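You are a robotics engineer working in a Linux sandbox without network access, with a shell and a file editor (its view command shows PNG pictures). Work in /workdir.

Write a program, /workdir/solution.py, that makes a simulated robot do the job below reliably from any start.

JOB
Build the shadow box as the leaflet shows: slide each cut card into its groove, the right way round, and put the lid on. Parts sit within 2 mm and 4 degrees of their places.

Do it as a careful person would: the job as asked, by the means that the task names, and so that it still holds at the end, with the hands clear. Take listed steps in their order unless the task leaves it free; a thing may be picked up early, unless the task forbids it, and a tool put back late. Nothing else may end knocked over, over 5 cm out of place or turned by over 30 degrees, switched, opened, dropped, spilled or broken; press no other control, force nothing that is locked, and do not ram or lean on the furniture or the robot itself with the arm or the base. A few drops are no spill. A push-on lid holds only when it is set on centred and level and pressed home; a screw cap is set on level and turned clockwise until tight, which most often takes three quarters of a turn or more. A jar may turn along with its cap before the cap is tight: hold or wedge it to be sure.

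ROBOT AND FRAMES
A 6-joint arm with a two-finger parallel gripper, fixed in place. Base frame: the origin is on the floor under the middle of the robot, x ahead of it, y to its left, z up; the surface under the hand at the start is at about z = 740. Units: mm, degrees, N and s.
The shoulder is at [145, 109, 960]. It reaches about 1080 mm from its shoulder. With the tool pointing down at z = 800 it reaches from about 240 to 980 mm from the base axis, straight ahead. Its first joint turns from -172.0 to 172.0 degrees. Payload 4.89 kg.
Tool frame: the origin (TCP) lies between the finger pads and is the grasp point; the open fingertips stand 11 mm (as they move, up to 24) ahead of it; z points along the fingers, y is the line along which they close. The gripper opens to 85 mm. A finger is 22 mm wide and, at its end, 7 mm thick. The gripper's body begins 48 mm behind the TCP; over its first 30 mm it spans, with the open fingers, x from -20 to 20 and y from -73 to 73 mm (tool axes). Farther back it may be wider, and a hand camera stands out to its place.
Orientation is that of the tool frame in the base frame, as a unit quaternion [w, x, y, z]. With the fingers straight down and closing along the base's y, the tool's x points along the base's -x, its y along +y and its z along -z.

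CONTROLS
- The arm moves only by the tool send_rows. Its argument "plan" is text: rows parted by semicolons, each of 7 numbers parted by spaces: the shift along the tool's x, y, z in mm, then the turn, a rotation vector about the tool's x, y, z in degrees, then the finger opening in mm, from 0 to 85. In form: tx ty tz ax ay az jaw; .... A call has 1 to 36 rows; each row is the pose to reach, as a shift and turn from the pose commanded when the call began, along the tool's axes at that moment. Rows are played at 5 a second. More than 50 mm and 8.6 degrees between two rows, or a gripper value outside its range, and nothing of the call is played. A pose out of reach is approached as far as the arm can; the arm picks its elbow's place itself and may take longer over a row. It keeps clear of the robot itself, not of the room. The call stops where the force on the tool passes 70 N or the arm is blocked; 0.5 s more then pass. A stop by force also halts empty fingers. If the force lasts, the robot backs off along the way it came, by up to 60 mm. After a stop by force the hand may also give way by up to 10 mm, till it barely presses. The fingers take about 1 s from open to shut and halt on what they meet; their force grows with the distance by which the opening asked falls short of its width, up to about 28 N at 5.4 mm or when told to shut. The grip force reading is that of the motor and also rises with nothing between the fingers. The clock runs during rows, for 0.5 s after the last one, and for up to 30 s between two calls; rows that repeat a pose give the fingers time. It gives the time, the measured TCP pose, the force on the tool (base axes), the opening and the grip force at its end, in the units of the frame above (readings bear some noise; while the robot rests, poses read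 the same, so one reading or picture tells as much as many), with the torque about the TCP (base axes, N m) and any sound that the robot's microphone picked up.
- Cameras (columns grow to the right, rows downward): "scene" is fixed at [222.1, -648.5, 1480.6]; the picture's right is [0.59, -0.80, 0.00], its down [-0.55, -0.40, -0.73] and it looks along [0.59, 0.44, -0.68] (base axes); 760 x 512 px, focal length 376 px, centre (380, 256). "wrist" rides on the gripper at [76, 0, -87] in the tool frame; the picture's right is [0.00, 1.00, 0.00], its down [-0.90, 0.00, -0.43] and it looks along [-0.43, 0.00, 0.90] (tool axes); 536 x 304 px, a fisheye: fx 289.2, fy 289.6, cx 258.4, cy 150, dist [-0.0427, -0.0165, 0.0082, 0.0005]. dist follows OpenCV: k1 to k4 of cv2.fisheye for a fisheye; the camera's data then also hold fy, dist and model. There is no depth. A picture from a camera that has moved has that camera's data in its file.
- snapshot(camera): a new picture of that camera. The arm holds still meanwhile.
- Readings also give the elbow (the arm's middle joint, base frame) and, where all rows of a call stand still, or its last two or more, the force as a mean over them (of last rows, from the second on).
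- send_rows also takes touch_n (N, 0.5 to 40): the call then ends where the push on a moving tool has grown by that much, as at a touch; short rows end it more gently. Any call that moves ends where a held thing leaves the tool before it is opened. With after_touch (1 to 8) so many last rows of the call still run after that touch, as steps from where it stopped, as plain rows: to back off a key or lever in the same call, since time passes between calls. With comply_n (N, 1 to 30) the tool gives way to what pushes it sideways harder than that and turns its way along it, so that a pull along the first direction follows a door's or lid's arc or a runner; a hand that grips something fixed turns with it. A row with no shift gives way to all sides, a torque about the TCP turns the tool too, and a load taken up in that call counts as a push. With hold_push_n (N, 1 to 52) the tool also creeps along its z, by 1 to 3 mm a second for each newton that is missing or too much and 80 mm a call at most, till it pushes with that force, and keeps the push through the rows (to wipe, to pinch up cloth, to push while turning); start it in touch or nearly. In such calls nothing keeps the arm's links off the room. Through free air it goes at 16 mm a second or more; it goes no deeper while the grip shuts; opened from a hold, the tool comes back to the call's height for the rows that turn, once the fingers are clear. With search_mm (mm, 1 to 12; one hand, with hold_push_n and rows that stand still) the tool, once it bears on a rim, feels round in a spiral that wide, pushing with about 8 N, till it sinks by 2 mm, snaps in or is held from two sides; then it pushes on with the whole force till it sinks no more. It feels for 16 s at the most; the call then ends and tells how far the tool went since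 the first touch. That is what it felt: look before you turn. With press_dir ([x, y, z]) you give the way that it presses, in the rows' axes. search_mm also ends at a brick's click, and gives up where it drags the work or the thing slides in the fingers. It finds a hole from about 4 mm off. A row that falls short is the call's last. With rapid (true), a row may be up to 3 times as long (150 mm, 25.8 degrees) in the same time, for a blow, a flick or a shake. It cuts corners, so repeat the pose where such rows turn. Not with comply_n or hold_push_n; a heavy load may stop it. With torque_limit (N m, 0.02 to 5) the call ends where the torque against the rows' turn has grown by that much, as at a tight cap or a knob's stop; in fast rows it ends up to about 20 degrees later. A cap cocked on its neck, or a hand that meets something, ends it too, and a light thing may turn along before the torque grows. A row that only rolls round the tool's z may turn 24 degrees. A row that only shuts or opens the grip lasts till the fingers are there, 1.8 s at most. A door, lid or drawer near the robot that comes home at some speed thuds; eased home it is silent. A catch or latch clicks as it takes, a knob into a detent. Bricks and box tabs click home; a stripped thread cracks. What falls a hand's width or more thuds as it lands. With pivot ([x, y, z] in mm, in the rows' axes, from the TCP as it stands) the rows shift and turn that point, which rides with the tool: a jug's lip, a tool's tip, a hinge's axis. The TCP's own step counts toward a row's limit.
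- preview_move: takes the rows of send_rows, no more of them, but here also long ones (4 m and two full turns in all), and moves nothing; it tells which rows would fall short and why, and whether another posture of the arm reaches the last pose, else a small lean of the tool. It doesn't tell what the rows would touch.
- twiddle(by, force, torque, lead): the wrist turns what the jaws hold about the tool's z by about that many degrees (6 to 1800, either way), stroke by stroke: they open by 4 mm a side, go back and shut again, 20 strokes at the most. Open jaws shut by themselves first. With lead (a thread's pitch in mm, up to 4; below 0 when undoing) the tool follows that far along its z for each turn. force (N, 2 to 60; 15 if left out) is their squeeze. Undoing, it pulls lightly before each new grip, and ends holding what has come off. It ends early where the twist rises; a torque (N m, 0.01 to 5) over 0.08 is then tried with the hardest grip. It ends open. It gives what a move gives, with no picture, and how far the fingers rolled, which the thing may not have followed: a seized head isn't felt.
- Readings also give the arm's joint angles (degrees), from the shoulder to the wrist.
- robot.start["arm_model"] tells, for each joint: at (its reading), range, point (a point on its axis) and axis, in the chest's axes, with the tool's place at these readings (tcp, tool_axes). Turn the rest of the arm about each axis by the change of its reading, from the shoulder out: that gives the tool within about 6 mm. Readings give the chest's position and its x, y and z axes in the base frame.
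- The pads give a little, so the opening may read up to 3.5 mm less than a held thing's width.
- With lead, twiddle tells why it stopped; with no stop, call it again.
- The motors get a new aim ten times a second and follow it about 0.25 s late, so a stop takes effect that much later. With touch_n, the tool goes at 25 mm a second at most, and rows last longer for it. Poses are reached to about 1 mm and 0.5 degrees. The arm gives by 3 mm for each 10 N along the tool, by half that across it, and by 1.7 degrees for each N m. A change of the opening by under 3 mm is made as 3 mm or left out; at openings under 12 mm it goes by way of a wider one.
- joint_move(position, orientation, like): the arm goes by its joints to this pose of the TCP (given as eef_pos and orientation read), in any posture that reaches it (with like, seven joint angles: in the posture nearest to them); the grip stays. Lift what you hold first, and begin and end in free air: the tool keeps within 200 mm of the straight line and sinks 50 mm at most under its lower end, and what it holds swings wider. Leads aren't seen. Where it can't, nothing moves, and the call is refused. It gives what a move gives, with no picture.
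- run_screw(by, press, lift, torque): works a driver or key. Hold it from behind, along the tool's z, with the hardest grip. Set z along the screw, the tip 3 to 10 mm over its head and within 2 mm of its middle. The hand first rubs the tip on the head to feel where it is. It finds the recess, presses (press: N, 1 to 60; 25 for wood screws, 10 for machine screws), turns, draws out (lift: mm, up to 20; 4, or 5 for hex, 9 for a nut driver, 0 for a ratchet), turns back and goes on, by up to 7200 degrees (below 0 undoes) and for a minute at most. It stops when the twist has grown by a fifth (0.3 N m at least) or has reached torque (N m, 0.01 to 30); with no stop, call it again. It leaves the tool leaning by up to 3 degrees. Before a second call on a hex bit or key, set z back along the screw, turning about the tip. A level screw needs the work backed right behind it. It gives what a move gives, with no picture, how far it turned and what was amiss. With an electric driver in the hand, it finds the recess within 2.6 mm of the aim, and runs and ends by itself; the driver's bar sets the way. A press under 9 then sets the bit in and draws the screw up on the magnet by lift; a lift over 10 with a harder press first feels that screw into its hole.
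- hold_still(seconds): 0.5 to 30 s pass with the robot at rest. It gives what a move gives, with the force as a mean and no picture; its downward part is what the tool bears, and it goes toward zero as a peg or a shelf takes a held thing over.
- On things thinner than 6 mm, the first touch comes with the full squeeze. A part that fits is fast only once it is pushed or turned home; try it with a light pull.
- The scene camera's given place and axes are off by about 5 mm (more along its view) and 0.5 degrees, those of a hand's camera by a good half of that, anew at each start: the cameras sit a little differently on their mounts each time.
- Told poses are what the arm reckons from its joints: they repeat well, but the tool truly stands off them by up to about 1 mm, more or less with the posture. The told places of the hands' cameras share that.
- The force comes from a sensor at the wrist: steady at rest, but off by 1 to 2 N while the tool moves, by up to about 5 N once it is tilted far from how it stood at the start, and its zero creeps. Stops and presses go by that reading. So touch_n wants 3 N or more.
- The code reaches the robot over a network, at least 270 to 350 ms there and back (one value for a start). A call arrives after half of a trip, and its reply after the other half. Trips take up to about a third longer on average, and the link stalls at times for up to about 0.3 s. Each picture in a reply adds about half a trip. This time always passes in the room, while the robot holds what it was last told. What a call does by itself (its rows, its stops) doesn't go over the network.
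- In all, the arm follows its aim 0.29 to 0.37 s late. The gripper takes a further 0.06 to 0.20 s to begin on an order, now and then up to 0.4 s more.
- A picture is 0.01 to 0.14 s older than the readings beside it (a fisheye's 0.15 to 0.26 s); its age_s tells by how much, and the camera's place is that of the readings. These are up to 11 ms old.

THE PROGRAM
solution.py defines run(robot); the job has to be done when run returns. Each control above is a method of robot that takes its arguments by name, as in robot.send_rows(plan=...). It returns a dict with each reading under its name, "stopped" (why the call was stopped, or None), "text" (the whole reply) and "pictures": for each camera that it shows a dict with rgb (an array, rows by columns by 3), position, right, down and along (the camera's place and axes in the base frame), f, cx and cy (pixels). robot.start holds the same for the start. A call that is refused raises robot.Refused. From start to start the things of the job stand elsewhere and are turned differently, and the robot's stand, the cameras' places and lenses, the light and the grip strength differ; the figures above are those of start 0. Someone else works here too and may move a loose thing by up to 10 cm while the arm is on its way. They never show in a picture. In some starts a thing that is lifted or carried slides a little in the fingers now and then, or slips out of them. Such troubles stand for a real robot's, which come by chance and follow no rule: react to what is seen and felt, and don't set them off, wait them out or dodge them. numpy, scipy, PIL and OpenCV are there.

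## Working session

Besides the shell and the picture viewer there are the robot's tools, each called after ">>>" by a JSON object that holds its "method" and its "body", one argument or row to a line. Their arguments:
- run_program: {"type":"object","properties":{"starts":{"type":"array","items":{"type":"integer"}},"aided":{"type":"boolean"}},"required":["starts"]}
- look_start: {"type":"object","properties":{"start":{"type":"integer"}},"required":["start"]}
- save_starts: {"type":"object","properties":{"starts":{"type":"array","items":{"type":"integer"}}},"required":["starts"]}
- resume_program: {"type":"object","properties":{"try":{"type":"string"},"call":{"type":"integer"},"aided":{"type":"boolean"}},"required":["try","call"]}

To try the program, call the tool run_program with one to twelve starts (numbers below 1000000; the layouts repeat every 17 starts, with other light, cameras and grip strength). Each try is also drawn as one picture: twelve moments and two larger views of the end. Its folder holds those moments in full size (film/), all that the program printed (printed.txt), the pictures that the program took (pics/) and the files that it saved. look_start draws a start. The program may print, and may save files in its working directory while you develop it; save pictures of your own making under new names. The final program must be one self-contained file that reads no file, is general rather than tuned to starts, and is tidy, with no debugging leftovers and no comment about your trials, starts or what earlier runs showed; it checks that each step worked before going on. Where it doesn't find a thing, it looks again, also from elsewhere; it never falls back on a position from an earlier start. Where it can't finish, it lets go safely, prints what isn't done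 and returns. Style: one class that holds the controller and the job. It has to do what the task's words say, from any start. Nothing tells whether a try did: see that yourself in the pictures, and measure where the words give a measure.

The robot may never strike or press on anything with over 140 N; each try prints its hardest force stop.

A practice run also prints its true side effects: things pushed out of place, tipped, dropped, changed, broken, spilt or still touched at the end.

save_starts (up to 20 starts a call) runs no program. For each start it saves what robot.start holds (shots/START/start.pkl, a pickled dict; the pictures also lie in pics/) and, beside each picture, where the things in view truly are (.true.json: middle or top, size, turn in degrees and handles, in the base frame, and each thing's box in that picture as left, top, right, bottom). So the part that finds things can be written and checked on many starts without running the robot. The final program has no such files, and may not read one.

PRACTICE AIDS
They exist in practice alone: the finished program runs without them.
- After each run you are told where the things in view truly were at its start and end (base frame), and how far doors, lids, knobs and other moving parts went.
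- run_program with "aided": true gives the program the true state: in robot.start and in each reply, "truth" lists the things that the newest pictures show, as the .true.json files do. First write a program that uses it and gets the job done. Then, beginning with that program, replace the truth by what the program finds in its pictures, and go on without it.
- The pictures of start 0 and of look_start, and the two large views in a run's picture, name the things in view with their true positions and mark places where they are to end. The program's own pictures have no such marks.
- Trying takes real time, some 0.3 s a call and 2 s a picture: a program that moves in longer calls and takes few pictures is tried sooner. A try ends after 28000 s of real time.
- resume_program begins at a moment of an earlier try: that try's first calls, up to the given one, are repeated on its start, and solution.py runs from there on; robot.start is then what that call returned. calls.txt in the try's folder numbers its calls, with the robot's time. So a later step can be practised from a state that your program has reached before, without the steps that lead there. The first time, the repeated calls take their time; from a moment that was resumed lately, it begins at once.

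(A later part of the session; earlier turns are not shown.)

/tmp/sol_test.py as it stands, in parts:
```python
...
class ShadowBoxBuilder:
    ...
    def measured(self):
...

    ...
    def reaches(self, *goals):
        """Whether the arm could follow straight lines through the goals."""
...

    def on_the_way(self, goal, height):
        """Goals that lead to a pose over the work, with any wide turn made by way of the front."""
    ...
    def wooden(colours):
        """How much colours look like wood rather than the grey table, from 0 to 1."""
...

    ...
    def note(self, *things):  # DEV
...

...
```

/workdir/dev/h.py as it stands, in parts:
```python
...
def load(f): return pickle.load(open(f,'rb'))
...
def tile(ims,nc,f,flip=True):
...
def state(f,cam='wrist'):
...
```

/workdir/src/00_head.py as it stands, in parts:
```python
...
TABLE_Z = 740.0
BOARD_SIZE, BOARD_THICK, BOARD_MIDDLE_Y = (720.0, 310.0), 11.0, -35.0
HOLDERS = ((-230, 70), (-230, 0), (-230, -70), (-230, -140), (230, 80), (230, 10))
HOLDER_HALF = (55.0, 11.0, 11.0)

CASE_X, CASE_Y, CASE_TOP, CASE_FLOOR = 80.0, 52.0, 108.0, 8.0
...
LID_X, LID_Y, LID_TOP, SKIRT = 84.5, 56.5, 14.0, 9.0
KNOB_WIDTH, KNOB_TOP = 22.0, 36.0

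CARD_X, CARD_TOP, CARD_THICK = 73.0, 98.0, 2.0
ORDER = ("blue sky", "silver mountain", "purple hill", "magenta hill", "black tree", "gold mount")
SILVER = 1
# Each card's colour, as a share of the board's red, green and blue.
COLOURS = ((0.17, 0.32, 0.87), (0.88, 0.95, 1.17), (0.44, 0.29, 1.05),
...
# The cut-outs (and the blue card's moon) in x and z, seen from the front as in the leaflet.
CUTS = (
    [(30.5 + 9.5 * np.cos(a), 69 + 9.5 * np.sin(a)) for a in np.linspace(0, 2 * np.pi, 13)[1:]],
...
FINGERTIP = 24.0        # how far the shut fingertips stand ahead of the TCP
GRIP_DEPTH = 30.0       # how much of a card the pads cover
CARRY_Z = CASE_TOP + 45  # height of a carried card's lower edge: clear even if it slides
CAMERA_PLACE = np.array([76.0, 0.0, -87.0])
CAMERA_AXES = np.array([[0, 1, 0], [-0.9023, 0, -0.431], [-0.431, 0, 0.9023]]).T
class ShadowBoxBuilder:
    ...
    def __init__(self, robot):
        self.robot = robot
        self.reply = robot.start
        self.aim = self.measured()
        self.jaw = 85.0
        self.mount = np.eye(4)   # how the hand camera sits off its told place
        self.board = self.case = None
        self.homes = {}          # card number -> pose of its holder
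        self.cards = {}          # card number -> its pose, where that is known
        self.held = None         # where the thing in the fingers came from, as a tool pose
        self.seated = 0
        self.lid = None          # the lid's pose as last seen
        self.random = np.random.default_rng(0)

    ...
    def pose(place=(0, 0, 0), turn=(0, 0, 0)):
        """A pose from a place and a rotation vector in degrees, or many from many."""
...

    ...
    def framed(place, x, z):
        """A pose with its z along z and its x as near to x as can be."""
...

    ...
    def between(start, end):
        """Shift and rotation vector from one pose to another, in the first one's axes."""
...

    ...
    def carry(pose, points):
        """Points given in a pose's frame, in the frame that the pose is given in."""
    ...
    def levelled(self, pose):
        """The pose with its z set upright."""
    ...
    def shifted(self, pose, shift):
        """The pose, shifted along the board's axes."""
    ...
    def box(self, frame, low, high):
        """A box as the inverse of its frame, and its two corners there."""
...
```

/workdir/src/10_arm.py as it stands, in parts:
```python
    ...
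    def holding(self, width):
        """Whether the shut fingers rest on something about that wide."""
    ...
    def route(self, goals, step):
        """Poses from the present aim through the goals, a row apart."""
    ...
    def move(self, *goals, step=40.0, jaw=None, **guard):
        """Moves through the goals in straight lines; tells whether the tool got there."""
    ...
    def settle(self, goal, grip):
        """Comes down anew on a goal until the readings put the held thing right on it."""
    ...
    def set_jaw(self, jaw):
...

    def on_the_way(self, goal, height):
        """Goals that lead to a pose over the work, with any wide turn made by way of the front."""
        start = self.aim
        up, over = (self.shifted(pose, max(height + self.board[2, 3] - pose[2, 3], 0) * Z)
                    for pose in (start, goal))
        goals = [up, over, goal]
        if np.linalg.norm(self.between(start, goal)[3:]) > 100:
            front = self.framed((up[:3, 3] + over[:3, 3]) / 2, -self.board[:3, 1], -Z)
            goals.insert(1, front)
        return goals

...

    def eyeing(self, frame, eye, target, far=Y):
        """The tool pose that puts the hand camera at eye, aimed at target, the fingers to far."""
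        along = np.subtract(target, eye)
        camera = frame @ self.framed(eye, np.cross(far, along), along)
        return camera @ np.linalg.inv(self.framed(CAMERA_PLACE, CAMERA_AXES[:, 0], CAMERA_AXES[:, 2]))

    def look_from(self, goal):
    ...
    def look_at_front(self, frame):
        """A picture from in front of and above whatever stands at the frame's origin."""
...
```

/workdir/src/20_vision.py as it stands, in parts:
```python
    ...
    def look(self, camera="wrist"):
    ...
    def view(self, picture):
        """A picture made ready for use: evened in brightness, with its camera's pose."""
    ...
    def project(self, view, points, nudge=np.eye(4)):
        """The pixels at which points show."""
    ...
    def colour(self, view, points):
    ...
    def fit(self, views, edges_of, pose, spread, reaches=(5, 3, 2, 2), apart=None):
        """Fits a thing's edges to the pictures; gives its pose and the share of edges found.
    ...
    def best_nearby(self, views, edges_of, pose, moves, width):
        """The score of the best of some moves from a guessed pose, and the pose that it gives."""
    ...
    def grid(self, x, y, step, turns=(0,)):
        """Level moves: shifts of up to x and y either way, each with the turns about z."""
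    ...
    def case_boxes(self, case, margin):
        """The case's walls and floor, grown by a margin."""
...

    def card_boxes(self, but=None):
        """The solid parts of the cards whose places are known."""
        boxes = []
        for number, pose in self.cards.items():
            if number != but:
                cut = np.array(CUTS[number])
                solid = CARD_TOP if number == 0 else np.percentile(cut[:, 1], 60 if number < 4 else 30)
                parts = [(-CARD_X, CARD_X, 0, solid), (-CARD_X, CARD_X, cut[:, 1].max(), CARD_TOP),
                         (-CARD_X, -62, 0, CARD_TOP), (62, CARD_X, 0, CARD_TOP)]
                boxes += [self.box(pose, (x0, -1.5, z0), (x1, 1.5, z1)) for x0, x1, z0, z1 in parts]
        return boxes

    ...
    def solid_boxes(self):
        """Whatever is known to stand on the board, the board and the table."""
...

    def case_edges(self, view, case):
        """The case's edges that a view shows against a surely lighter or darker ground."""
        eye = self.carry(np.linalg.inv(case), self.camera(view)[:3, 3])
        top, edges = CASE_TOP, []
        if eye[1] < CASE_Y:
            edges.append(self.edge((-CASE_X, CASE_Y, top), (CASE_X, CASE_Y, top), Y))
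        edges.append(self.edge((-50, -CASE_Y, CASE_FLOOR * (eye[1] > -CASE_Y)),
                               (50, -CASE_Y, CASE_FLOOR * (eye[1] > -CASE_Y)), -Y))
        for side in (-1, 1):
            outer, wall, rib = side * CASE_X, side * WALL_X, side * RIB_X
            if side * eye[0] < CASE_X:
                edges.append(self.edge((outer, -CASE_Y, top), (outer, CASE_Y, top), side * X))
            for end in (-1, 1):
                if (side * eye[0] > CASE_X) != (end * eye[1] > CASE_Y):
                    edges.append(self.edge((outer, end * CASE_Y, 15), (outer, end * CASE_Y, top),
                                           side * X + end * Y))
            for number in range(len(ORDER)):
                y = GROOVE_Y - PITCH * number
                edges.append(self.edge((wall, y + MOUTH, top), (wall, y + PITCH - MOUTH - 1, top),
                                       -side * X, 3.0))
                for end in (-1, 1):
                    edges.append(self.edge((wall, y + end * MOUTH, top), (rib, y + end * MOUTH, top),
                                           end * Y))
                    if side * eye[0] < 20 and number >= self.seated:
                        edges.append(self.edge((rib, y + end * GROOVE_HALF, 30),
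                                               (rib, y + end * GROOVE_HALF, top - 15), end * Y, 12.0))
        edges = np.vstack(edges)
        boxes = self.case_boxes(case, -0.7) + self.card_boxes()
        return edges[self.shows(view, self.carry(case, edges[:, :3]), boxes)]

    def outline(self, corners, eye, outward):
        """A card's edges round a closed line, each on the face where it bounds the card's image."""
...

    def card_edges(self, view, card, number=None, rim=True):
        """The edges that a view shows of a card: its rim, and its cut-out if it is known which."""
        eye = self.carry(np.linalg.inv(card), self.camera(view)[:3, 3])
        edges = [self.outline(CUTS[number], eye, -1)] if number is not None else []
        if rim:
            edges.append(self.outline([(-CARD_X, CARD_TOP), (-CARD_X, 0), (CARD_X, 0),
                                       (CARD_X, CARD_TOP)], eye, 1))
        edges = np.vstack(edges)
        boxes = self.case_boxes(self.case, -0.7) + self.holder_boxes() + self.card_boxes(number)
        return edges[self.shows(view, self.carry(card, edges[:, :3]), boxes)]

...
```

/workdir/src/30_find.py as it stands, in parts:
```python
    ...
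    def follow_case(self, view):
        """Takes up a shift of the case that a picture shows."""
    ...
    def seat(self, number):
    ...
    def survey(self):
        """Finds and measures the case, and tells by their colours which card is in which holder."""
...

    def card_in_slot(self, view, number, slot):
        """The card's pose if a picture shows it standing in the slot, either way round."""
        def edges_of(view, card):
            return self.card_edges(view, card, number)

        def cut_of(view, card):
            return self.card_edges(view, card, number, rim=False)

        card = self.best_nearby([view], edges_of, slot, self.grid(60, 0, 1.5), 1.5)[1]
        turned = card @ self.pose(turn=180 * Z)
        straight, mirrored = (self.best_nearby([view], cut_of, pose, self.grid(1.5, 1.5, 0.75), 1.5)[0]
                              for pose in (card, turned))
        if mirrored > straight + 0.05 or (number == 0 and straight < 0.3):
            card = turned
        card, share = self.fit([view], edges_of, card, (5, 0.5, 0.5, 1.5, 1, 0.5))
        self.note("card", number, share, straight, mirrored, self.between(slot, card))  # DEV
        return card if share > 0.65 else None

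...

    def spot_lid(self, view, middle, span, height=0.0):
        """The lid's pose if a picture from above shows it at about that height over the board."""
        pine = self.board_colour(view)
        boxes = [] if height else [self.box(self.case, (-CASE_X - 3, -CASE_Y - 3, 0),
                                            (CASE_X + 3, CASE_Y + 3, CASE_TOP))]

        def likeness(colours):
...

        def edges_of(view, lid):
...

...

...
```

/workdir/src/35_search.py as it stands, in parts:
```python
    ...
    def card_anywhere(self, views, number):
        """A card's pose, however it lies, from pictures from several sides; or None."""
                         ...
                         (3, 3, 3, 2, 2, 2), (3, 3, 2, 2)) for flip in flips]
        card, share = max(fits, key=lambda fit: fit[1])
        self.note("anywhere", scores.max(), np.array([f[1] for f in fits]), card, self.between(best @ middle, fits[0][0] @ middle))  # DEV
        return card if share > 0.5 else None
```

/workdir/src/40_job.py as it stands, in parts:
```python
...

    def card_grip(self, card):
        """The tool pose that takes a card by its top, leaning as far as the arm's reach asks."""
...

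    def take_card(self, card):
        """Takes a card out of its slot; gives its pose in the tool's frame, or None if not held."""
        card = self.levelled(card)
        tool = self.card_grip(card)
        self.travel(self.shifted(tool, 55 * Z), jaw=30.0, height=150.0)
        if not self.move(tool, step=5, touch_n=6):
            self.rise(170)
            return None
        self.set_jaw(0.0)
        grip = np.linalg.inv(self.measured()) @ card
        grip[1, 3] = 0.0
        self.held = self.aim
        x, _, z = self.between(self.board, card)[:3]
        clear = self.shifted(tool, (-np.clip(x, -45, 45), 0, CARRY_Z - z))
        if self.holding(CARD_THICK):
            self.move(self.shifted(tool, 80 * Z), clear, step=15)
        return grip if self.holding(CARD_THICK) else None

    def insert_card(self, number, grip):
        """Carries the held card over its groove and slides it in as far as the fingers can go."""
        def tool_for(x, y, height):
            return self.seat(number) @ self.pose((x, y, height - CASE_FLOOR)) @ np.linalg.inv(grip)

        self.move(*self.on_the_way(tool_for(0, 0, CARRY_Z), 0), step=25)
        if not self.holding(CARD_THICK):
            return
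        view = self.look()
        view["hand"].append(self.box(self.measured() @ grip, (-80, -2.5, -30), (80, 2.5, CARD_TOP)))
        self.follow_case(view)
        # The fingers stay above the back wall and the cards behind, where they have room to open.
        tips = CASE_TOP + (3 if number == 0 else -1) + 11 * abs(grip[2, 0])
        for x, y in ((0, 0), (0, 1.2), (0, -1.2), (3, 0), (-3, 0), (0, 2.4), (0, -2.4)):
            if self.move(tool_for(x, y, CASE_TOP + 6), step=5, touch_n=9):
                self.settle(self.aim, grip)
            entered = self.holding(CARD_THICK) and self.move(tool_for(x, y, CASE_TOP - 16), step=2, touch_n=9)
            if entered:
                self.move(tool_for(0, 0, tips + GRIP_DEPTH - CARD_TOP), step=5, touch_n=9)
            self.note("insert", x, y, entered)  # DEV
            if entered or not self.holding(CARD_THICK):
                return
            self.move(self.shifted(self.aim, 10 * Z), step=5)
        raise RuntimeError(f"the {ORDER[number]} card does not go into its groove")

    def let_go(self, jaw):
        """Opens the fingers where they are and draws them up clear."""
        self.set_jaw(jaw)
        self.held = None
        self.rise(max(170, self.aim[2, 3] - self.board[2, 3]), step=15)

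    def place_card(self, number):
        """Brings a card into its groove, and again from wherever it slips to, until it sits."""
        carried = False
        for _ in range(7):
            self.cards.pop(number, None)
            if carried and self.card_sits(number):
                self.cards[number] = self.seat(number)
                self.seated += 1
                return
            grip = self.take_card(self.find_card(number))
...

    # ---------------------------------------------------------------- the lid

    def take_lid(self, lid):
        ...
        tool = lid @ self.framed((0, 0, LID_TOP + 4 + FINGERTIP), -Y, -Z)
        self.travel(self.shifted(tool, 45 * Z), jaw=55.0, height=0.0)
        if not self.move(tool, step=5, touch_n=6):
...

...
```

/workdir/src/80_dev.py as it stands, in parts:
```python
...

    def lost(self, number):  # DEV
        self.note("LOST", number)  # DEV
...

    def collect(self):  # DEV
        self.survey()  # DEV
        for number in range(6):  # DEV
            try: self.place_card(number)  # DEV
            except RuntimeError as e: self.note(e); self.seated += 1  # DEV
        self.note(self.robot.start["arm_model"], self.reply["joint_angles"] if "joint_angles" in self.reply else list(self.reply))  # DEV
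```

View /tmp/a.png

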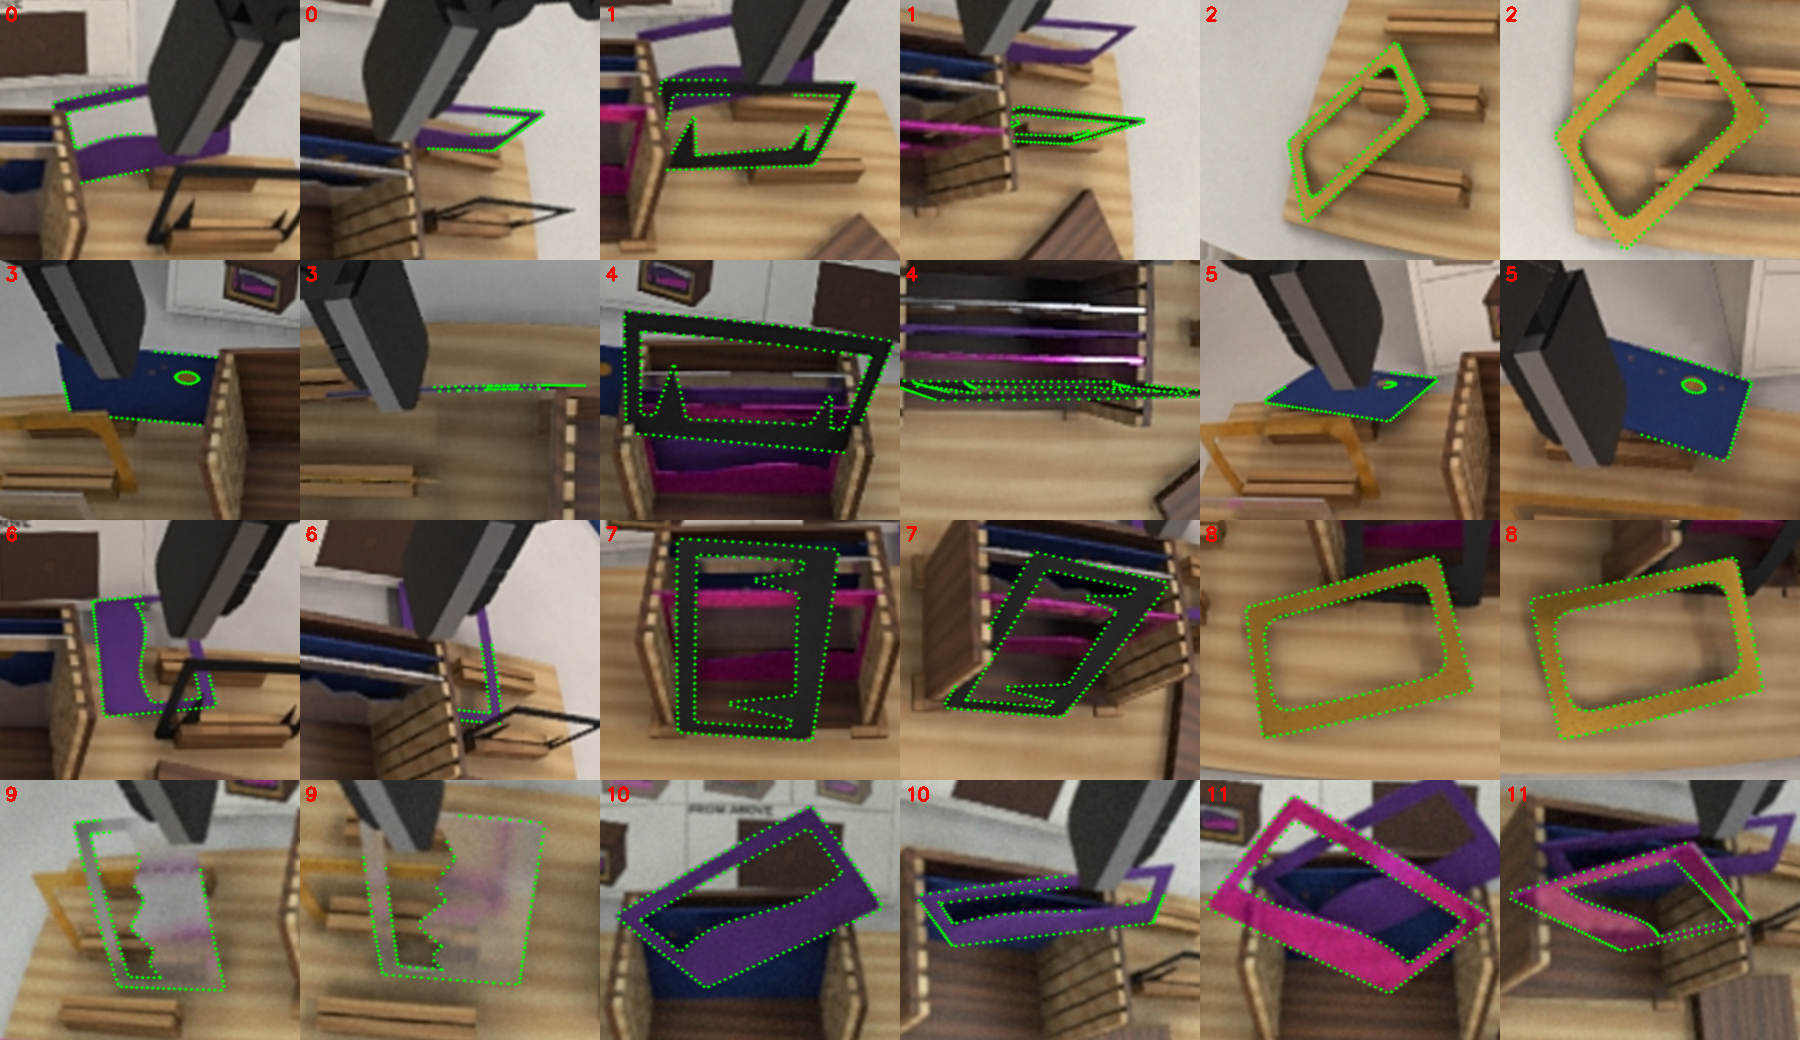

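```bash
cd /workdir/dev && cat > t22.py <<'E'
from h import *
L=pickle.load(open('lost.pk','rb'))
seen=set(); ims=[]
for d,n,ns in L:
    if d in seen: continue
    seen.add(d); b,v=state(d+'/s%03d.pkl'%ns[1])
    t=v['truth'].get('shadow box leaflet')
    ys=np.arange(-195,-330,-1.); P=b.carry(b.board,[(-50,y,-11) for y in ys]); w=b.wooden(b.colour(v,P))
    e=ys[15+np.argmax(w[15:]>0.5)]
    print(d[-2:],'table edge',e, (b.carry(np.linalg.inv(b.board),t['centre']),t['yaw']+135,t.get('size'),t.get('foot_top_z')) if t else None, 'base',np.linalg.inv(b.board)[:2,3])
    if len(ims)<3:
        b,v=state(d+'/s%03d.pkl'%ns[0]); c=b.project(v,(b.measured()@b.pose((0,0,-150)))[:3,3])
        ims.append(cv2.resize(cv2.getRectSubPix(v['rgb'][:,:,::-1].copy(),(200,220),tuple(map(float,c))),None,fx=2.5,fy=2.5,interpolation=cv2.INTER_CUBIC))
tile(ims,3,'/tmp/a.png',False)
b,v=state('../runs/012_start20/s001.pkl'); print(v['truth']['shadow box lid'])
E
python3 t22.py
```

```text
33 table edge -210.0 None base [ 350.73 -682.75]
34 table edge -210.0 None base [ 351.07 -632.49]
35 table edge -210.0 None base [ 250.91 -732.34]
36 table edge -210.0 None base [ 300.16 -782.79]
37 table edge -210.0 None base [ 400.96 -681.65]
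38 table edge -210.0 None base [ 351.2  -681.26]
39 table edge -210.0 None base [ 301.33 -681.89]
40 table edge -210.0 None base [ 350.83 -581.05]
{'name': 'shadow box lid', 'centre': [569.0, -230.0, 769.0], 'size': [169.0, 113.0, 37.0], 'yaw': 139.0, 'tilt': 0, 'foot_top_z': [751.0, 788.0]}
```

View /tmp/a.png

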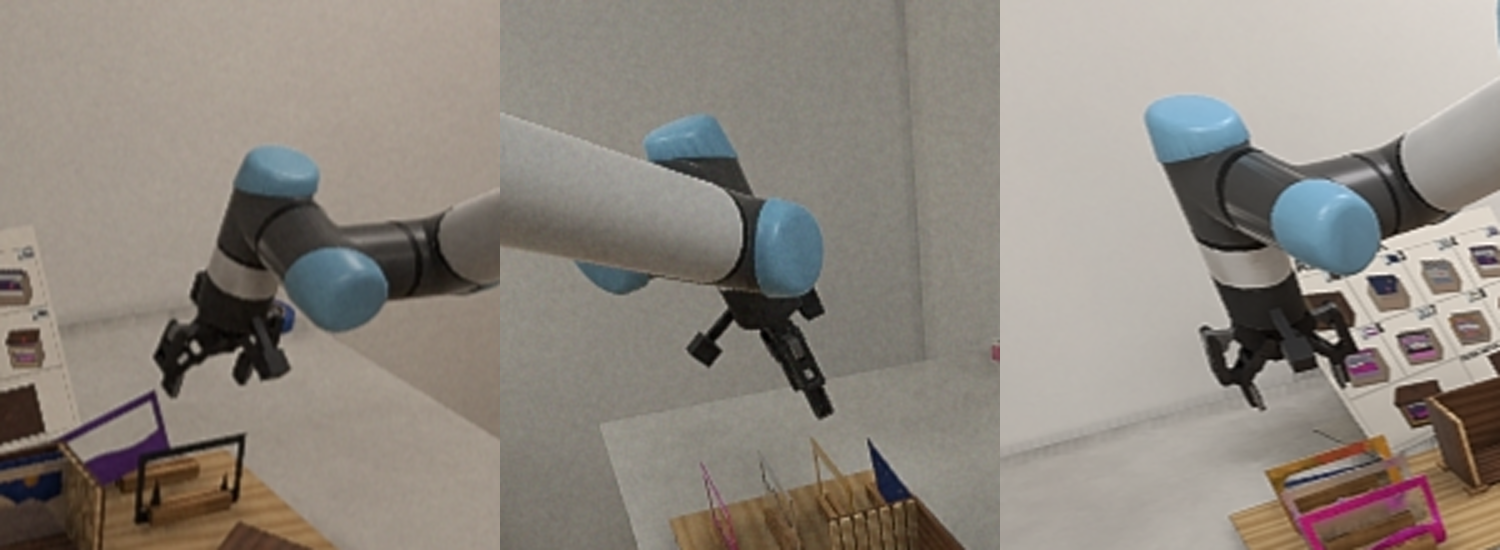

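```bash
cd /workdir/dev && cat > t22.py <<'E'
from h import *
for d in sorted(glob.glob('../runs/012_*'))[:7]:
    fs=sorted(glob.glob(d+'/s*.pkl')); t=None
    for f in fs:
        o=load(f); t=t or {x['name']:x for x in o['truth']}.get('shadow box leaflet')
    b,_=state(fs[-1]); o=load(fs[1]); b.reply=o; v=b.view(o['pictures']['wrist'])
    ys=np.arange(-190,-330,-5.); P=b.carry(b.board,[(-50,y,-11) for y in ys]); w=b.wooden(b.colour(v,P))
    print(d[-2:],''.join(str(int(x*9)) for x in w), (b.carry(np.linalg.inv(b.board),t['centre']),t['yaw']+135,t.get('size'),t['tilt'],t.get('foot_top_z')) if t else None)
E
python3 t22.py
```

```text
20 9000000000222235444444444444 (array([-44.79, 266.15, 121.87]), -2.0, [420.0, 193.0, 265.0], 0, [740.0, 1005.0])
21 9000000000445788888888888888 (array([ 25.73, 294.97, 122.  ]), 0.0, [420.0, 193.0, 265.0], 0, [740.0, 1005.0])
23 9000000000322223654444444555 (array([-28.95, 255.79, 121.65]), 6.0, [420.0, 193.0, 265.0], 0, [740.0, 1005.0])
24 9000000000223666666666666666 (array([ 13.63, 292.57, 121.75]), 0.0, [420.0, 193.0, 265.0], 0, [740.0, 1005.0])
25 9000000000000000000000000000 (array([-43.17, 280.2 , 121.97]), 5.0, [420.0, 193.0, 265.0], 0, [740.0, 1005.0])
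26 9000000001444576666666666666 (array([ 18.98, 246.3 , 121.78]), -2.0, [420.0, 193.0, 265.0], 0, [740.0, 1005.0])
27 9000000000333488888888888888 (array([-19.94, 300.65, 121.52]), -4.0, [420.0, 193.0, 265.0], 0, [740.0, 1005.0])
```

```bash
cd /workdir && python3 - <<'E'
s=open('src/00_head.py').read()
s=s.replace('''CAMERA_PLACE =''','''# Balls that fill a finger and its links: x, out from the pad, back from the tip, radius.
FINGER_BALLS = np.array(
    [(x, 3.6, back, 3.6) for x in (-7.4, 0, 7.4) for back in (3.6, 10, 17)]
    + [(x, out, 0.5, 0.5) for x in (-10.5, 10.5) for out in (0.5, 6.5)]
    + [(x, *rest) for x in (-6, 6)
       for rest in ((5.5, 25, 5.5), (8, 35, 8), (16, 48, 13), (35, 62, 10), (44, 75, 11), (51, 88, 13))])
# The same for the gripper's body, the camera and the flange: x, y and z in the tool's frame, radius.
BODY_BALLS = np.array([(0, 0, -45, 22), (0, 0, -100, 42), (0, 0, -140, 44), (0, 0, -190, 48),
                       (82, 0, -98, 25), (55, 0, -120, 18), (-45, 0, -115, 22)])
SHOULDER, ARM_LENGTH = np.array([60.0, 0.0, 960.0]), 808.0
CAMERA_PLACE =''')
open('src/00_head.py','w').write(s)
E
cat > src/37_plan.py <<'E'

    # ---------------------------------------------------------------- room for the hand

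    def balls(self, tools, jaws):
        """Centres and radii of balls round hand and wrist at tool poses, and which are in reach."""
        x, out, back, radii = FINGER_BALLS.T
        jaws = np.broadcast_to(jaws, len(tools))[:, None]
        parts = [np.dstack(np.broadcast_arrays(x, side * (jaws / 2 + out),
                                               FINGERTIP - 13 * (jaws / 85) ** 2 - back))
                 for side in (-1, 1)]
        centres = [self.carry(tools, part) for part in (*parts, BODY_BALLS[:, :3])]
        last = tools[:, :3, 3] - 242 * tools[:, :3, 2]
        x, y, _ = (last - SHOULDER).T
        heading = np.arctan2(y, x) - np.arcsin(np.minimum(134 / np.hypot(x, y), 1))
        left = np.column_stack([-np.sin(heading), np.cos(heading), 0 * heading])
        link = np.cross(left, tools[:, :3, 2])
        middle = last + 100 * link / np.linalg.norm(link, axis=1, keepdims=True)
        first = middle - 127 * left
        centres.append(np.stack([last, middle, (middle + first) / 2, first], axis=1))
        return (np.hstack(centres), np.r_[radii, radii, BODY_BALLS[:, 3], 60, 60, 50, 62],
                np.linalg.norm(first - SHOULDER, axis=1) < ARM_LENGTH)

    def room(self, tools, jaws, boxes):
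        """How far hand and wrist stay from boxes, table and leaflet; below zero if out of reach."""
        centres, radii, in_reach = self.balls(np.asarray(tools), jaws)
        leaflet = self.box(self.board @ self.pose((0, 135, -BOARD_THICK), -36 * X),
                           (-265, 0, 0), (265, 200, 340))
        distance = centres[..., 2] - TABLE_Z
        for inverse, low, high in [leaflet, *boxes]:
            local = self.carry(inverse, centres)
            outside = np.maximum(np.maximum(low - local, local - high), 0)
            distance = np.minimum(distance, np.sqrt(np.einsum("pnk,pnk->pn", outside, outside)))
        return np.where(in_reach, (distance - radii).min(1), -1.0)

    def pinches(self, card):
        """Ways to pinch a card's rim, the best first: tool poses, openings, and the card in the tool.

        Where there is no room for the hand in the card's plane, it comes at a slant: the lower
        finger then scoops the rim up.
        """
        spots = [(x, CARD_TOP, 0) for x in (0, -22, 22, -44, 44, -61, 61)]
        spots += [(x, 0, 180) for x in (0, -22, 22, -44, 44, -61, 61)]
        spots += [(side * CARD_X, z, side * 90) for side in (-1, 1) for z in (12, 30, 49, 68, 86)]
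        ways = [(x, z, normal + lean, roll, abs(lean) / 50 + (abs(x) + CARD_TOP - z) / 250)
                for x, z, normal in spots for lean in (0, -10, 10, -20, 20, -40, 40) for roll in (0, 180)]
        x, z, way, roll, plain = np.array(ways).T
        rims = (self.pose(np.outer(x, X) + np.outer(z, Z), np.outer(way + 180, Y))
                @ self.pose(turn=np.outer(roll, Z)))
        plain += roll / 900 + 1.5 * ~self.fit_to_insert(np.linalg.inv(rims))
        plain += 1.5 * np.ceil((np.minimum(abs(way), 360 - abs(way)) - 55) / 100)
        found = []
        for (depth, shallow), (gap, narrow), slant in itertools.product(
                ((GRIP_DEPTH, 0), (20, 0.4), (12, 1.5), (7, 3)), ((14, 0), (7, 0.4), (3.5, 1), (1.2, 3)),
                (0, -12, 12, -24, 24, -36, 36)):
            across = depth * np.tan(np.radians(slant))
            tools = card @ rims @ self.pose(turn=slant * X) @ self.pose((0, across, depth - FINGERTIP))
            tilt = np.degrees(np.arccos(np.clip(-tools[:, 2, 2], -1, 1)))
            costs = plain + shallow + narrow + abs(slant) / 12 + np.maximum(tilt - 45, 0) / 15
            grips = np.linalg.inv(rims @ self.pose((depth - FINGERTIP) * Z))
            jaws = np.full(len(tools), CARD_THICK + 2 * (gap + abs(across)))
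            found.append([part[tilt < 72] for part in (costs, tools, jaws, grips)])
        costs, *rest = map(np.concatenate, zip(*found))
        return [part[np.argsort(costs)] for part in rest]

    @staticmethod
    def fit_to_insert(grips):
        """Whether a card that is held so can go straight into its groove."""
        tools = np.linalg.inv(grips)
        return (tools[..., 2, 2] < -0.75) & (abs(tools[..., 0, 3]) < 52) & (tools[..., 2, 3] > 70)

    def way_in(self, tool):
        """The pose from which the tool comes straight on, and more poses to check on the way."""
        before = tool @ self.pose(-50 * Z)
        return [before, *(tool @ self.pose(-back * Z) for back in (8, 16, 30)),
                *(self.shifted(before, up * Z) for up in (20, 45)), self.shifted(tool, 80 * Z)]

    def choose_pinch(self, card):
        """The best pinch that has room and is in reach, or None."""
        tools, jaws, grips = self.pinches(card)
        others = self.solid_boxes()
        boxes = others + [self.box(card, (-CARD_X, -1, 0), (CARD_X, 1, CARD_TOP))]
        for margin, chunk in itertools.product((2.5, 0.3), range(0, len(tools), 300)):
            part = slice(chunk, chunk + 300)
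            for k in chunk + np.flatnonzero(self.room(tools[part], jaws[part], boxes) > margin):
                way = self.way_in(tools[k])
                if (self.room(way[:-1], jaws[k], boxes).min() > margin
                        and self.room(way[-1:], 0, others) > 0
                        and self.reaches(*self.on_the_way(way[0]), tools[k])):
                    self.note("pinch", k, margin, jaws[k], tools[k], np.linalg.inv(grips[k])[:3, 2:].T.ravel())  # DEV
                    return tools[k], jaws[k], grips[k]
        return None
E
cd dev && cat > t23.py <<'E'
from h import *
L=pickle.load(open('lost.pk','rb')); P={**pickle.load(open('/tmp/a.pk','rb')),**pickle.load(open('/tmp/b.pk','rb'))}
pickle.dump(P,open('poses.pk','wb'))
for i,c in P.items():
    if c is None: continue
    d,n,ns=L[i]; b,v=state(d+'/s%03d.pkl'%ns[1]); b.reaches=lambda *a:True; b.on_the_way=lambda *a:[]; b.note=lambda *a:None
    t=time.time(); r=b.choose_pinch(c); print(i,ORDER[n][:6],'mid',b.between(b.board,c@b.pose(49*Z))[:3].round(),'slope',round(np.degrees(np.arccos(abs(c[2,1])))),end=' ')
    if r is None: print('NONE',round(time.time()-t,1)); continue
    tool,jaw,g=r; gi=np.linalg.inv(g); tip=b.carry(gi,24*Z)
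    print('tip',tip[[0,2]].round(),'way',round(np.degrees(np.arctan2(-gi[0,2],-gi[2,2]))),'slant',round(np.degrees(np.arcsin(tool[:3,2]@c[:3,1]))),'jaw',round(jaw),'tilt',round(np.degrees(np.arccos(-tool[2,2]))),'dir',(b.board[:3,:3].T@tool[:3,2])[:2].round(1),b.fit_to_insert(g),round(time.time()-t,1))
E
python3 t23.py
```

```text
0 purple mid [160.  77.  69.] slope 90 tip [ 0. 68.] way 0 slant 0 jaw 30 tilt 18 dir [0.3 0. ] True 0.0
1 black  mid [155.   3.  71.] slope 89 tip [ 0. 68.] way 0 slant 0 jaw 30 tilt 2 dir [0. 0.] True 0.0
2 gold m mid [-290. -105.   19.] slope 14 tip [-42.  23.] way -140 slant -24 jaw 57 tilt 52 dir [-0.8  0.1] False 0.1
3 blue s mid [-145.   57.   64.] slope 79 tip [ 0. 68.] way 0 slant 0 jaw 30 tilt 18 dir [-0.3  0.2] True 0.0
4 black  mid [  4. -27. 137.] slope 90 tip [ 0. 68.] way 0 slant 0 jaw 30 tilt 8 dir [-0.1 -0. ] True 0.0
5 blue s mid [-214.  119.   11.] slope 22 NONE 1.2
6 purple mid [171. 102.  14.] slope 15 tip [-22.  78.] way 0 slant 24 jaw 34 tilt 51 dir [-0.8  0.1] True 0.0
7 black  mid [-11. -29.  71.] slope 66 tip [54. 93.] way 110 slant 0 jaw 30 tilt 33 dir [-0.4 -0.4] False 0.1
8 gold m mid [ -58. -101.   19.] slope 12 tip [-58.  55.] way -50 slant 36 jaw 59 tilt 51 dir [-0.6  0.5] False 0.1
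9 silver mid [-195.   -9.   69.] slope 68 tip [45. 40.] way 110 slant 0 jaw 30 tilt 29 dir [-0.3 -0.3] False 0.1
10 purple mid [ 10.  15. 123.] slope 88 tip [ 0. 68.] way 0 slant 0 jaw 30 tilt 35 dir [0.6 0.1] True 0.0
11 magent mid [-12. -21. 124.] slope 89 tip [ 0. 68.] way 0 slant 0 jaw 30 tilt 39 dir [-0.6 -0. ] True 0.0
13 blue s mid [-170.   51.   73.] slope 90 tip [43. 86.] way 90 slant 0 jaw 30 tilt 0 dir [0. 0.] False 0.0
14 silver mid [-209.  -34.   54.] slope 41 tip [-19.  75.] way 40 slant 0 jaw 30 tilt 60 dir [-0.6 -0.6] True 0.1
15 purple mid [  0. -52.  35.] slope 21 tip [ 3. 75.] way 40 slant -24 jaw 57 tilt 56 dir [-0.4  0.7] True 0.0
16 magent mid [ -0. -12. 106.] slope 90 tip [ 0. 68.] way 0 slant 0 jaw 30 tilt 2 dir [ 0. -0.] True 0.0
17 silver mid [-15.   0. 125.] slope 85 tip [ 0. 68.] way 0 slant 0 jaw 30 tilt 42 dir [-0.7 -0.1] True 0.0
18 purple mid [163.  39.  40.] slope 53 tip [22. 68.] way 0 slant 0 jaw 30 tilt 37 dir [-0.   0.6] True 0.0
20 blue s mid [-229.  117.   31.] slope 11 tip [68.  8.] way 50 slant 36 jaw 26 tilt 47 dir [-0.6 -0.4] False 0.4
21 silver mid [ 11. -28.  10.] slope 1 NONE 1.2
22 magent mid [-12. -19. 120.] slope 82 tip [ 0. 68.] way 0 slant 0 jaw 30 tilt 41 dir [-0.6 -0.2] True 0.0
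23 black  mid [223.  -4.  73.] slope 90 tip [19. 75.] way -40 slant 0 jaw 30 tilt 50 dir [-0.8  0. ] True 0.0
24 gold m mid [ -6. -29. 126.] slope 75 tip [ 0. 68.] way 0 slant 0 jaw 30 tilt 30 dir [ 0.5 -0. ] True 0.0
```

```bash
cd /workdir && python3 - <<'E'
import re
def sub(f,a,b,n=1):
    s=open(f).read(); assert a in s,(f,a); open(f,'w').write(s.replace(a,b) if n==0 else s.replace(a,b,n))
def between(f,a,b,new):
    s=open(f).read(); i=s.index(a); j=s.index(b,i) if b else len(s); open(f,'w').write(s[:i]+new+s[j:])
sub('src/00_head.py','''        self.seated = 0
''','''        self.ceiling = 170.0     # the height over the board at which the hand travels
        self.seated = 0
''')
sub('src/00_head.py','''CUTS = (''','''CORNERS = np.array([(x, 0, z) for x in (-CARD_X, CARD_X) for z in (0, CARD_TOP)])
CUTS = (''')
s=open('src/00_head.py').read()
c='''CORNERS = np.array([(x, 0, z) for x in (-CARD_X, CARD_X) for z in (0, CARD_TOP)])\n'''
s=s.replace(c,'').replace('ORDER = (',c+'ORDER = (',1).replace('SILVER = 1\n','BLUE, SILVER = 0, 1\n')
open('src/00_head.py','w').write(s)
between('src/10_arm.py','    def on_the_way','    def eyeing','''    def raised(self, pose, height):
        """The pose, lifted to a height over the board if it is lower."""
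        return self.shifted(pose, max(height + self.board[2, 3] - pose[2, 3], 0) * Z)

    def on_the_way(self, goal, height=None):
        """Goals that lead to a pose over the work, with any wide turn made by way of the front."""
        up, over = (self.raised(pose, height or self.ceiling) for pose in (self.aim, goal))
        front = self.framed((up[:3, 3] + over[:3, 3]) / 2, -self.board[:3, 1], -Z)
        turn = self.between(front, up)[5] - self.between(front, over)[5]
        return [up, front, over, goal] if abs(turn) > 120 else [up, over, goal]

    def travel(self, goal, jaw=None, height=None):
        return self.move(*self.on_the_way(goal, height), jaw=jaw)

    def rise(self, height, **guard):
        return self.move(self.raised(self.aim, height), **guard)

''')
sub('src/20_vision.py','''        edges = [self.outline(CUTS[number], eye, -1)] if number is not None else []
        if rim:
            edges.append(self.outline([(-CARD_X, CARD_TOP), (-CARD_X, 0), (CARD_X, 0),
                                       (CARD_X, CARD_TOP)], eye, 1))
''','''        edges = [np.zeros((0, 9))]
        if number != BLUE or eye[1] < 0:
            edges.append(self.outline(CUTS[number], eye, -1))
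        if rim:
            edges.append(self.outline(CORNERS[[1, 0, 2, 3], ::2], eye, 1))
''')
sub('src/20_vision.py','''    def card_edges(self, view, card, number=None, rim=True):
        """The edges that a view shows of a card: its rim, and its cut-out if it is known which."""''','''    def card_edges(self, view, card, number, rim=True):
        """The edges that a view shows of a card's cut-out or moon, and of its rim."""''')
sub('src/20_vision.py','''        boxes = self.case_boxes(self.case, -0.7) + self.holder_boxes() + self.card_boxes(number)''','''        boxes = self.case_boxes(self.case, -0.7) + self.holder_boxes() + self.card_boxes()''')
between('src/20_vision.py','    def card_boxes','    def case_edges','''    def card_boxes(self):
        """The solid parts of the cards whose places are known."""
        boxes = []
        for number, pose in self.cards.items():
            cut = np.array(CUTS[number])
            solid = CARD_TOP if number == BLUE else np.percentile(cut[:, 1], 60 if number < 4 else 30)
            parts = [(-CARD_X, CARD_X, 0, solid), (-CARD_X, CARD_X, cut[:, 1].max(), CARD_TOP),
                     (-CARD_X, -62, 0, CARD_TOP), (62, CARD_X, 0, CARD_TOP)]
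            boxes += [self.box(pose, (x0, -1.5, z0), (x1, 1.5, z1)) for x0, x1, z0, z1 in parts]
        return boxes

    def holder_boxes(self):
        return [self.box(self.board @ self.pose((x, y, HOLDER_HALF[2])), -HOLDER_HALF, HOLDER_HALF)
                for x, y in HOLDERS]

    def solid_boxes(self):
        """The board, and whatever is known to stand on it."""
        half = np.array([*BOARD_SIZE, 0]) / 2
        boxes = [self.box(self.board, BOARD_MIDDLE_Y * Y - half - BOARD_THICK * Z,
                          BOARD_MIDDLE_Y * Y + half)]
        if self.lid is not None:
            boxes += [self.box(self.lid, (-LID_X, -LID_Y, 0), (LID_X, LID_Y, LID_TOP)),
                      self.box(self.lid, (-11, -11, 0), (11, 11, KNOB_TOP))]
        return boxes + self.case_boxes(self.case, 0) + self.holder_boxes() + self.card_boxes()

    @staticmethod
    def card_points(number, step):
        """Points spread over a card's solid parts."""
        cut = np.array(CUTS[number], np.float32)
        return np.array([(x, 0, z) for x in np.linspace(-CARD_X + 4, CARD_X - 4, int(140 / step) + 1)
                         for z in np.linspace(5, CARD_TOP - 5, int(90 / step) + 1)
                         if number == BLUE or cv2.pointPolygonTest(cut, (x, z), True) < -2])

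''')
sub('src/00_head.py','HOLDER_HALF = (55.0, 11.0, 11.0)','HOLDER_HALF = np.array([55.0, 11.0, 11.0])')
sub('src/00_head.py','22.0, 36.0','22.0, 37.0')
between('src/30_find.py','    def card_in_slot','    def spot_lid','''    def card_at(self, view, number, guess, spread):
        """The card's pose near a guess, if a picture shows it there and the right way round."""
        def cut_of(view, card):
            return self.card_edges(view, card, number, rim=False)

        card, share = self.fit([view], lambda view, card: self.card_edges(view, card, number), guess,
                               spread, (4, 3, 2, 2))
        straight, mirrored = (self.best_nearby([view], cut_of, pose, self.grid(1.5, 1.5, 0.75), 1.5)[0]
                              for pose in (card, card @ self.pose(turn=180 * Z)))
        self.note("card", number, share, straight, mirrored, self.between(guess, card))  # DEV
        return card if share > 0.68 and straight > max(mirrored - 0.05, 0.3) else None

    def card_in_holder(self, number):
        """The card's pose if a picture shows it standing in its holder."""
        view = self.look_at_front(self.homes[number])
        guess = self.best_nearby([view], lambda view, card: self.card_edges(view, card, number),
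                                 self.homes[number], self.grid(60, 0, 1.5), 1.5)[1]
        card = self.card_at(view, number, guess, (5, 0.5, 0.5, 1.5, 1, 0.5))
        return None if card is None else self.levelled(card)

    def card_sits(self, number):
        """Whether a picture shows the card at the bottom of its groove."""
        view = self.look_at_front(self.seat(number))
        self.follow_case(view)
        return self.is_seated(number, self.card_at(view, number, self.seat(number),
                                                   (0.3, 0.2, 2, 0.3, 0.3, 0.1)))

    def is_seated(self, number, card):
        return card is not None and np.abs(self.between(self.seat(number), card)).max() < 2.5

''')
sub('src/35_search.py','''        card, share = max(fits, key=lambda fit: fit[1])
''','''        counts = [sum(len(self.card_edges(view, card, number)) for view in views) for card, _ in fits]
        card, share = fits[np.argmax([(share - 0.5) * count + 3 * card[2, 2]
                                      for (card, share), count in zip(fits, counts)])]
''')
s=open('src/35_search.py').read()
s+='''
    def search_card(self, number):
        """Looks all over the board for a card, and anew at the case and the lid."""
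        self.ceiling, views = 260.0, []
        for eyes in (((-230, -290, 330), (0, -290, 330), (230, -290, 330), (150, 0, 420), (-150, 0, 420)),
                     ((-330, -150, 360), (-100, 130, 400), (100, 130, 400), (330, -150, 360))):
            views += [self.look_from(self.eyeing(self.board, eye, (0.8 * eye[0], 5, 30)))
                      for eye in eyes]
            self.follow_case(views[1])
            self.lid = self.spot_lid(views[3], self.board, 450)
            card = self.card_anywhere(views, number)
            if card is not None:
                self.ceiling = max(170.0, self.carry(card, CORNERS)[:, 2].max() - self.board[2, 3] + 50)
                return card
        raise RuntimeError(f"the {ORDER[number]} card is nowhere to be seen")
'''
open('src/35_search.py','w').write(s)
sub('src/37_plan.py','(0, -12, 12, -24, 24, -36, 36)','(0, -12, 12, -24, 24, -36, 36, -48, 48, -58, 58)')
sub('src/37_plan.py','part[tilt < 72] for part','part[(tilt < 72) & (jaws < 70)] for part')
sub('src/37_plan.py','for up in (20, 45))','for up in (20, 45, 80))')
between('src/40_job.py','    def card_grip','    def insert_card','''    def take_card(self, card):
        """Pinches a card and lifts it clear; gives its pose in the tool's frame, or None."""
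        pinch = self.choose_pinch(card)
        if pinch is None:
            raise RuntimeError("no pinch")
        tool, jaw, grip = pinch
        before = self.way_in(tool)[0]
        self.travel(self.raised(before, self.ceiling - 30), jaw=jaw)
        if not self.move(before, tool, step=5, touch_n=6):
            self.move(before, step=10)
            return None
        self.set_jaw(0.0)
        x, _, z, _, turn, _ = self.between(self.measured(), tool)
        grip = self.pose((x, 0, z), turn * Y) @ grip
        self.held = tool
        if self.reply["gripper_width"] > 1:
            clear = self.aloft(tool, grip)
            x = self.between(self.board, tool)[0]
            self.move(self.shifted(tool, 80 * Z), self.shifted(clear, (np.clip(x, -185, 185) - x) * X),
                      step=15)
        return grip if self.holding(CARD_THICK) else None

    def aloft(self, tool, grip):
        """The tool pose, lifted till the held card clears everything."""
        lowest = self.carry(tool @ grip, CORNERS)[:, 2].min()
        return self.raised(tool, CARRY_Z + tool[2, 3] - lowest)

    def carry_over(self, tool, grip):
        """Carries the held card to a place right over a tool pose; tells whether it is still held."""
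        poses = self.route(self.on_the_way(self.aloft(tool, grip), CARRY_Z)[1:], 25)
        self.move(*(self.aloft(pose, grip) for pose in poses), step=45)
        return self.holding(CARD_THICK)

    def lean_card(self, grip):
        """Stands the held card against the case's side, as near upright as the hand allows."""
        boxes = self.solid_boxes()
        for turn, facing, y in itertools.product((0, 90, -90, 180), (90, -90), (-30, 30)):
            height = 2 * CARD_X if turn % 180 else CARD_TOP
            card = (self.case @ self.pose((-CASE_X - 32, 0 if turn % 180 else y, 0), 5 * Y)
                    @ self.pose(height / 2 * Z, facing * Z) @ self.pose(turn=turn * Y)
                    @ self.pose(-CARD_TOP / 2 * Z))
            tool = card @ np.linalg.inv(grip)
            way = [self.shifted(tool, up * Z) for up in (-6, 20, 45, 80)]
            if (tool[2, 2] < -0.45 and self.room(way, 14, boxes).min() > 2
                    and self.reaches(*self.on_the_way(self.aloft(tool, grip)), tool)):
                self.note("lean", turn, facing, y, tool)  # DEV
                if self.carry_over(tool, grip):
                    self.move(way[0], step=5, touch_n=5)
                return
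        self.move(self.held, step=5, touch_n=5)

''')
between('src/40_job.py','    def insert_card','    # ---------------------------------------------------------------- the lid','''    def insert_card(self, number, grip):
        """Slides the held card into its groove as far as the fingers can go; tells if it went in."""
        def tool_for(x, y, height):
            return self.seat(number) @ self.pose((x, y, height - CASE_FLOOR)) @ np.linalg.inv(grip)

        if not self.carry_over(tool_for(0, 0, CARRY_Z), grip):
            return False
        view = self.look()
        view["hand"].append(self.box(self.measured() @ grip, (-80, -2.5, -30), (80, 2.5, CARD_TOP)))
        self.follow_case(view)
        # The fingers stay above the back wall and the cards behind, where they have room to open.
        tips = CASE_TOP + (3 if number == BLUE else -1) + 11 * abs(grip[2, 0])
        for x, y in ((0, 0), (0, 1.2), (0, -1.2), (3, 0), (-3, 0), (0, 2.4), (0, -2.4)):
            if self.move(tool_for(x, y, CASE_TOP + 6), step=5, touch_n=9):
                self.settle(self.aim, grip)
            if not self.holding(CARD_THICK):
                return False
            entered = self.move(tool_for(x, y, CASE_TOP - 16), step=2, touch_n=9)
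            self.note("insert", x, y, entered)  # DEV
            if entered:
                self.move(tool_for(0, 0, tips + GRIP_DEPTH - CARD_TOP), step=5, touch_n=9)
                return True
            self.move(self.shifted(self.aim, 10 * Z), step=5)
        self.move(self.aloft(self.aim, grip), step=15)
        return False

    def let_go(self, jaw):
        """Opens the fingers where they are and draws them up clear."""
        self.set_jaw(jaw)
        self.held = None
        self.rise(170, step=15)

    def bring_card(self, number, card):
        """Takes a card to its groove, or else to where it is better taken; tells if it then sits."""
        grip = self.take_card(card)
        inserted = grip is not None and self.fit_to_insert(grip) and self.insert_card(number, grip)
        if grip is not None and not inserted and self.holding(CARD_THICK):
            self.lean_card(grip)
        self.let_go(14.0)
        self.ceiling = 170.0 if inserted else 260.0
        return inserted and self.card_sits(number)

    def place_card(self, number):
        """Brings a card into its groove, and again from wherever it slips to, until it sits."""
        del self.cards[number]
        for _ in range(12):
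            card = self.card_in_holder(number)
            if card is None:
                card = self.search_card(number)
            else:
                self.ceiling = 170.0
            if self.is_seated(number, card) or self.bring_card(number, card):
                self.cards[number] = self.seat(number)
                self.seated += 1
                return
        raise RuntimeError(f"the {ORDER[number]} card does not come to sit in its groove")

''')
sub('src/40_job.py','jaw=55.0, height=0.0)','jaw=55.0, height=self.between(self.board, tool)[2] + 45)')
between('src/80_dev.py','    def lost',None,'''    def collect(self):  # DEV
        self.survey()  # DEV
        for number in range(6):  # DEV
            try: self.place_card(number); self.note("SEATED", number)  # DEV
            except RuntimeError as e: self.note("FAILED", number, e); break  # DEV
''')
E
./build.sh; cat > dev/lg.py <<'E'
import sys,glob,re
for d in sorted(sum((glob.glob('/workdir/runs/'+a+'*') for a in sys.argv[1:]),[])):
    out=[];cur=[]
    for l in open(d+'/log.txt'):
        w=l.split()
        if l.startswith('DROP'): cur.append('DROP')
        elif 'left the tool' in l: cur.append('slip@'+w[0])
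        elif l.startswith('anywhere'): cur.append('found(%.2f)'%max(map(float,re.search(r'\[(.*?)\]',l).group(1).split())))
        elif l.startswith('pinch'): cur.append('p'+w[1]+'/j'+w[3].split('.')[0])
        elif l.startswith('lean'): cur.append('lean'+w[1])
        elif l.startswith('drag'): cur.append('drag')
        elif l.startswith('insert'): cur.append('in' if w[-1]=='True' else 'miss')
        elif l.startswith('lid height'): cur.append('h'+w[-1].split('.')[0])
        elif l.startswith('  #') and 'take_card<' in l and 'stopped' in l: cur.append('touch@'+w[0])
        elif 'SHORT' in l: cur.append('SHORT'+w[0])
        elif l.startswith('SEATED') or l.startswith('FAILED'):
            if len(cur)>2 or l[0]=='F': out.append('   %s: %s %s'%(w[1],' '.join(cur),l.strip() if l[0]=='F' else 'ok'))
            cur=[]
    if cur and cur not in (['h98'],['h99']): out.append('   end: '+' '.join(cur))
    print(d.split('/')[-1]); print(*out,sep='\n') if out else 0
E
```

```text
(no output)
```

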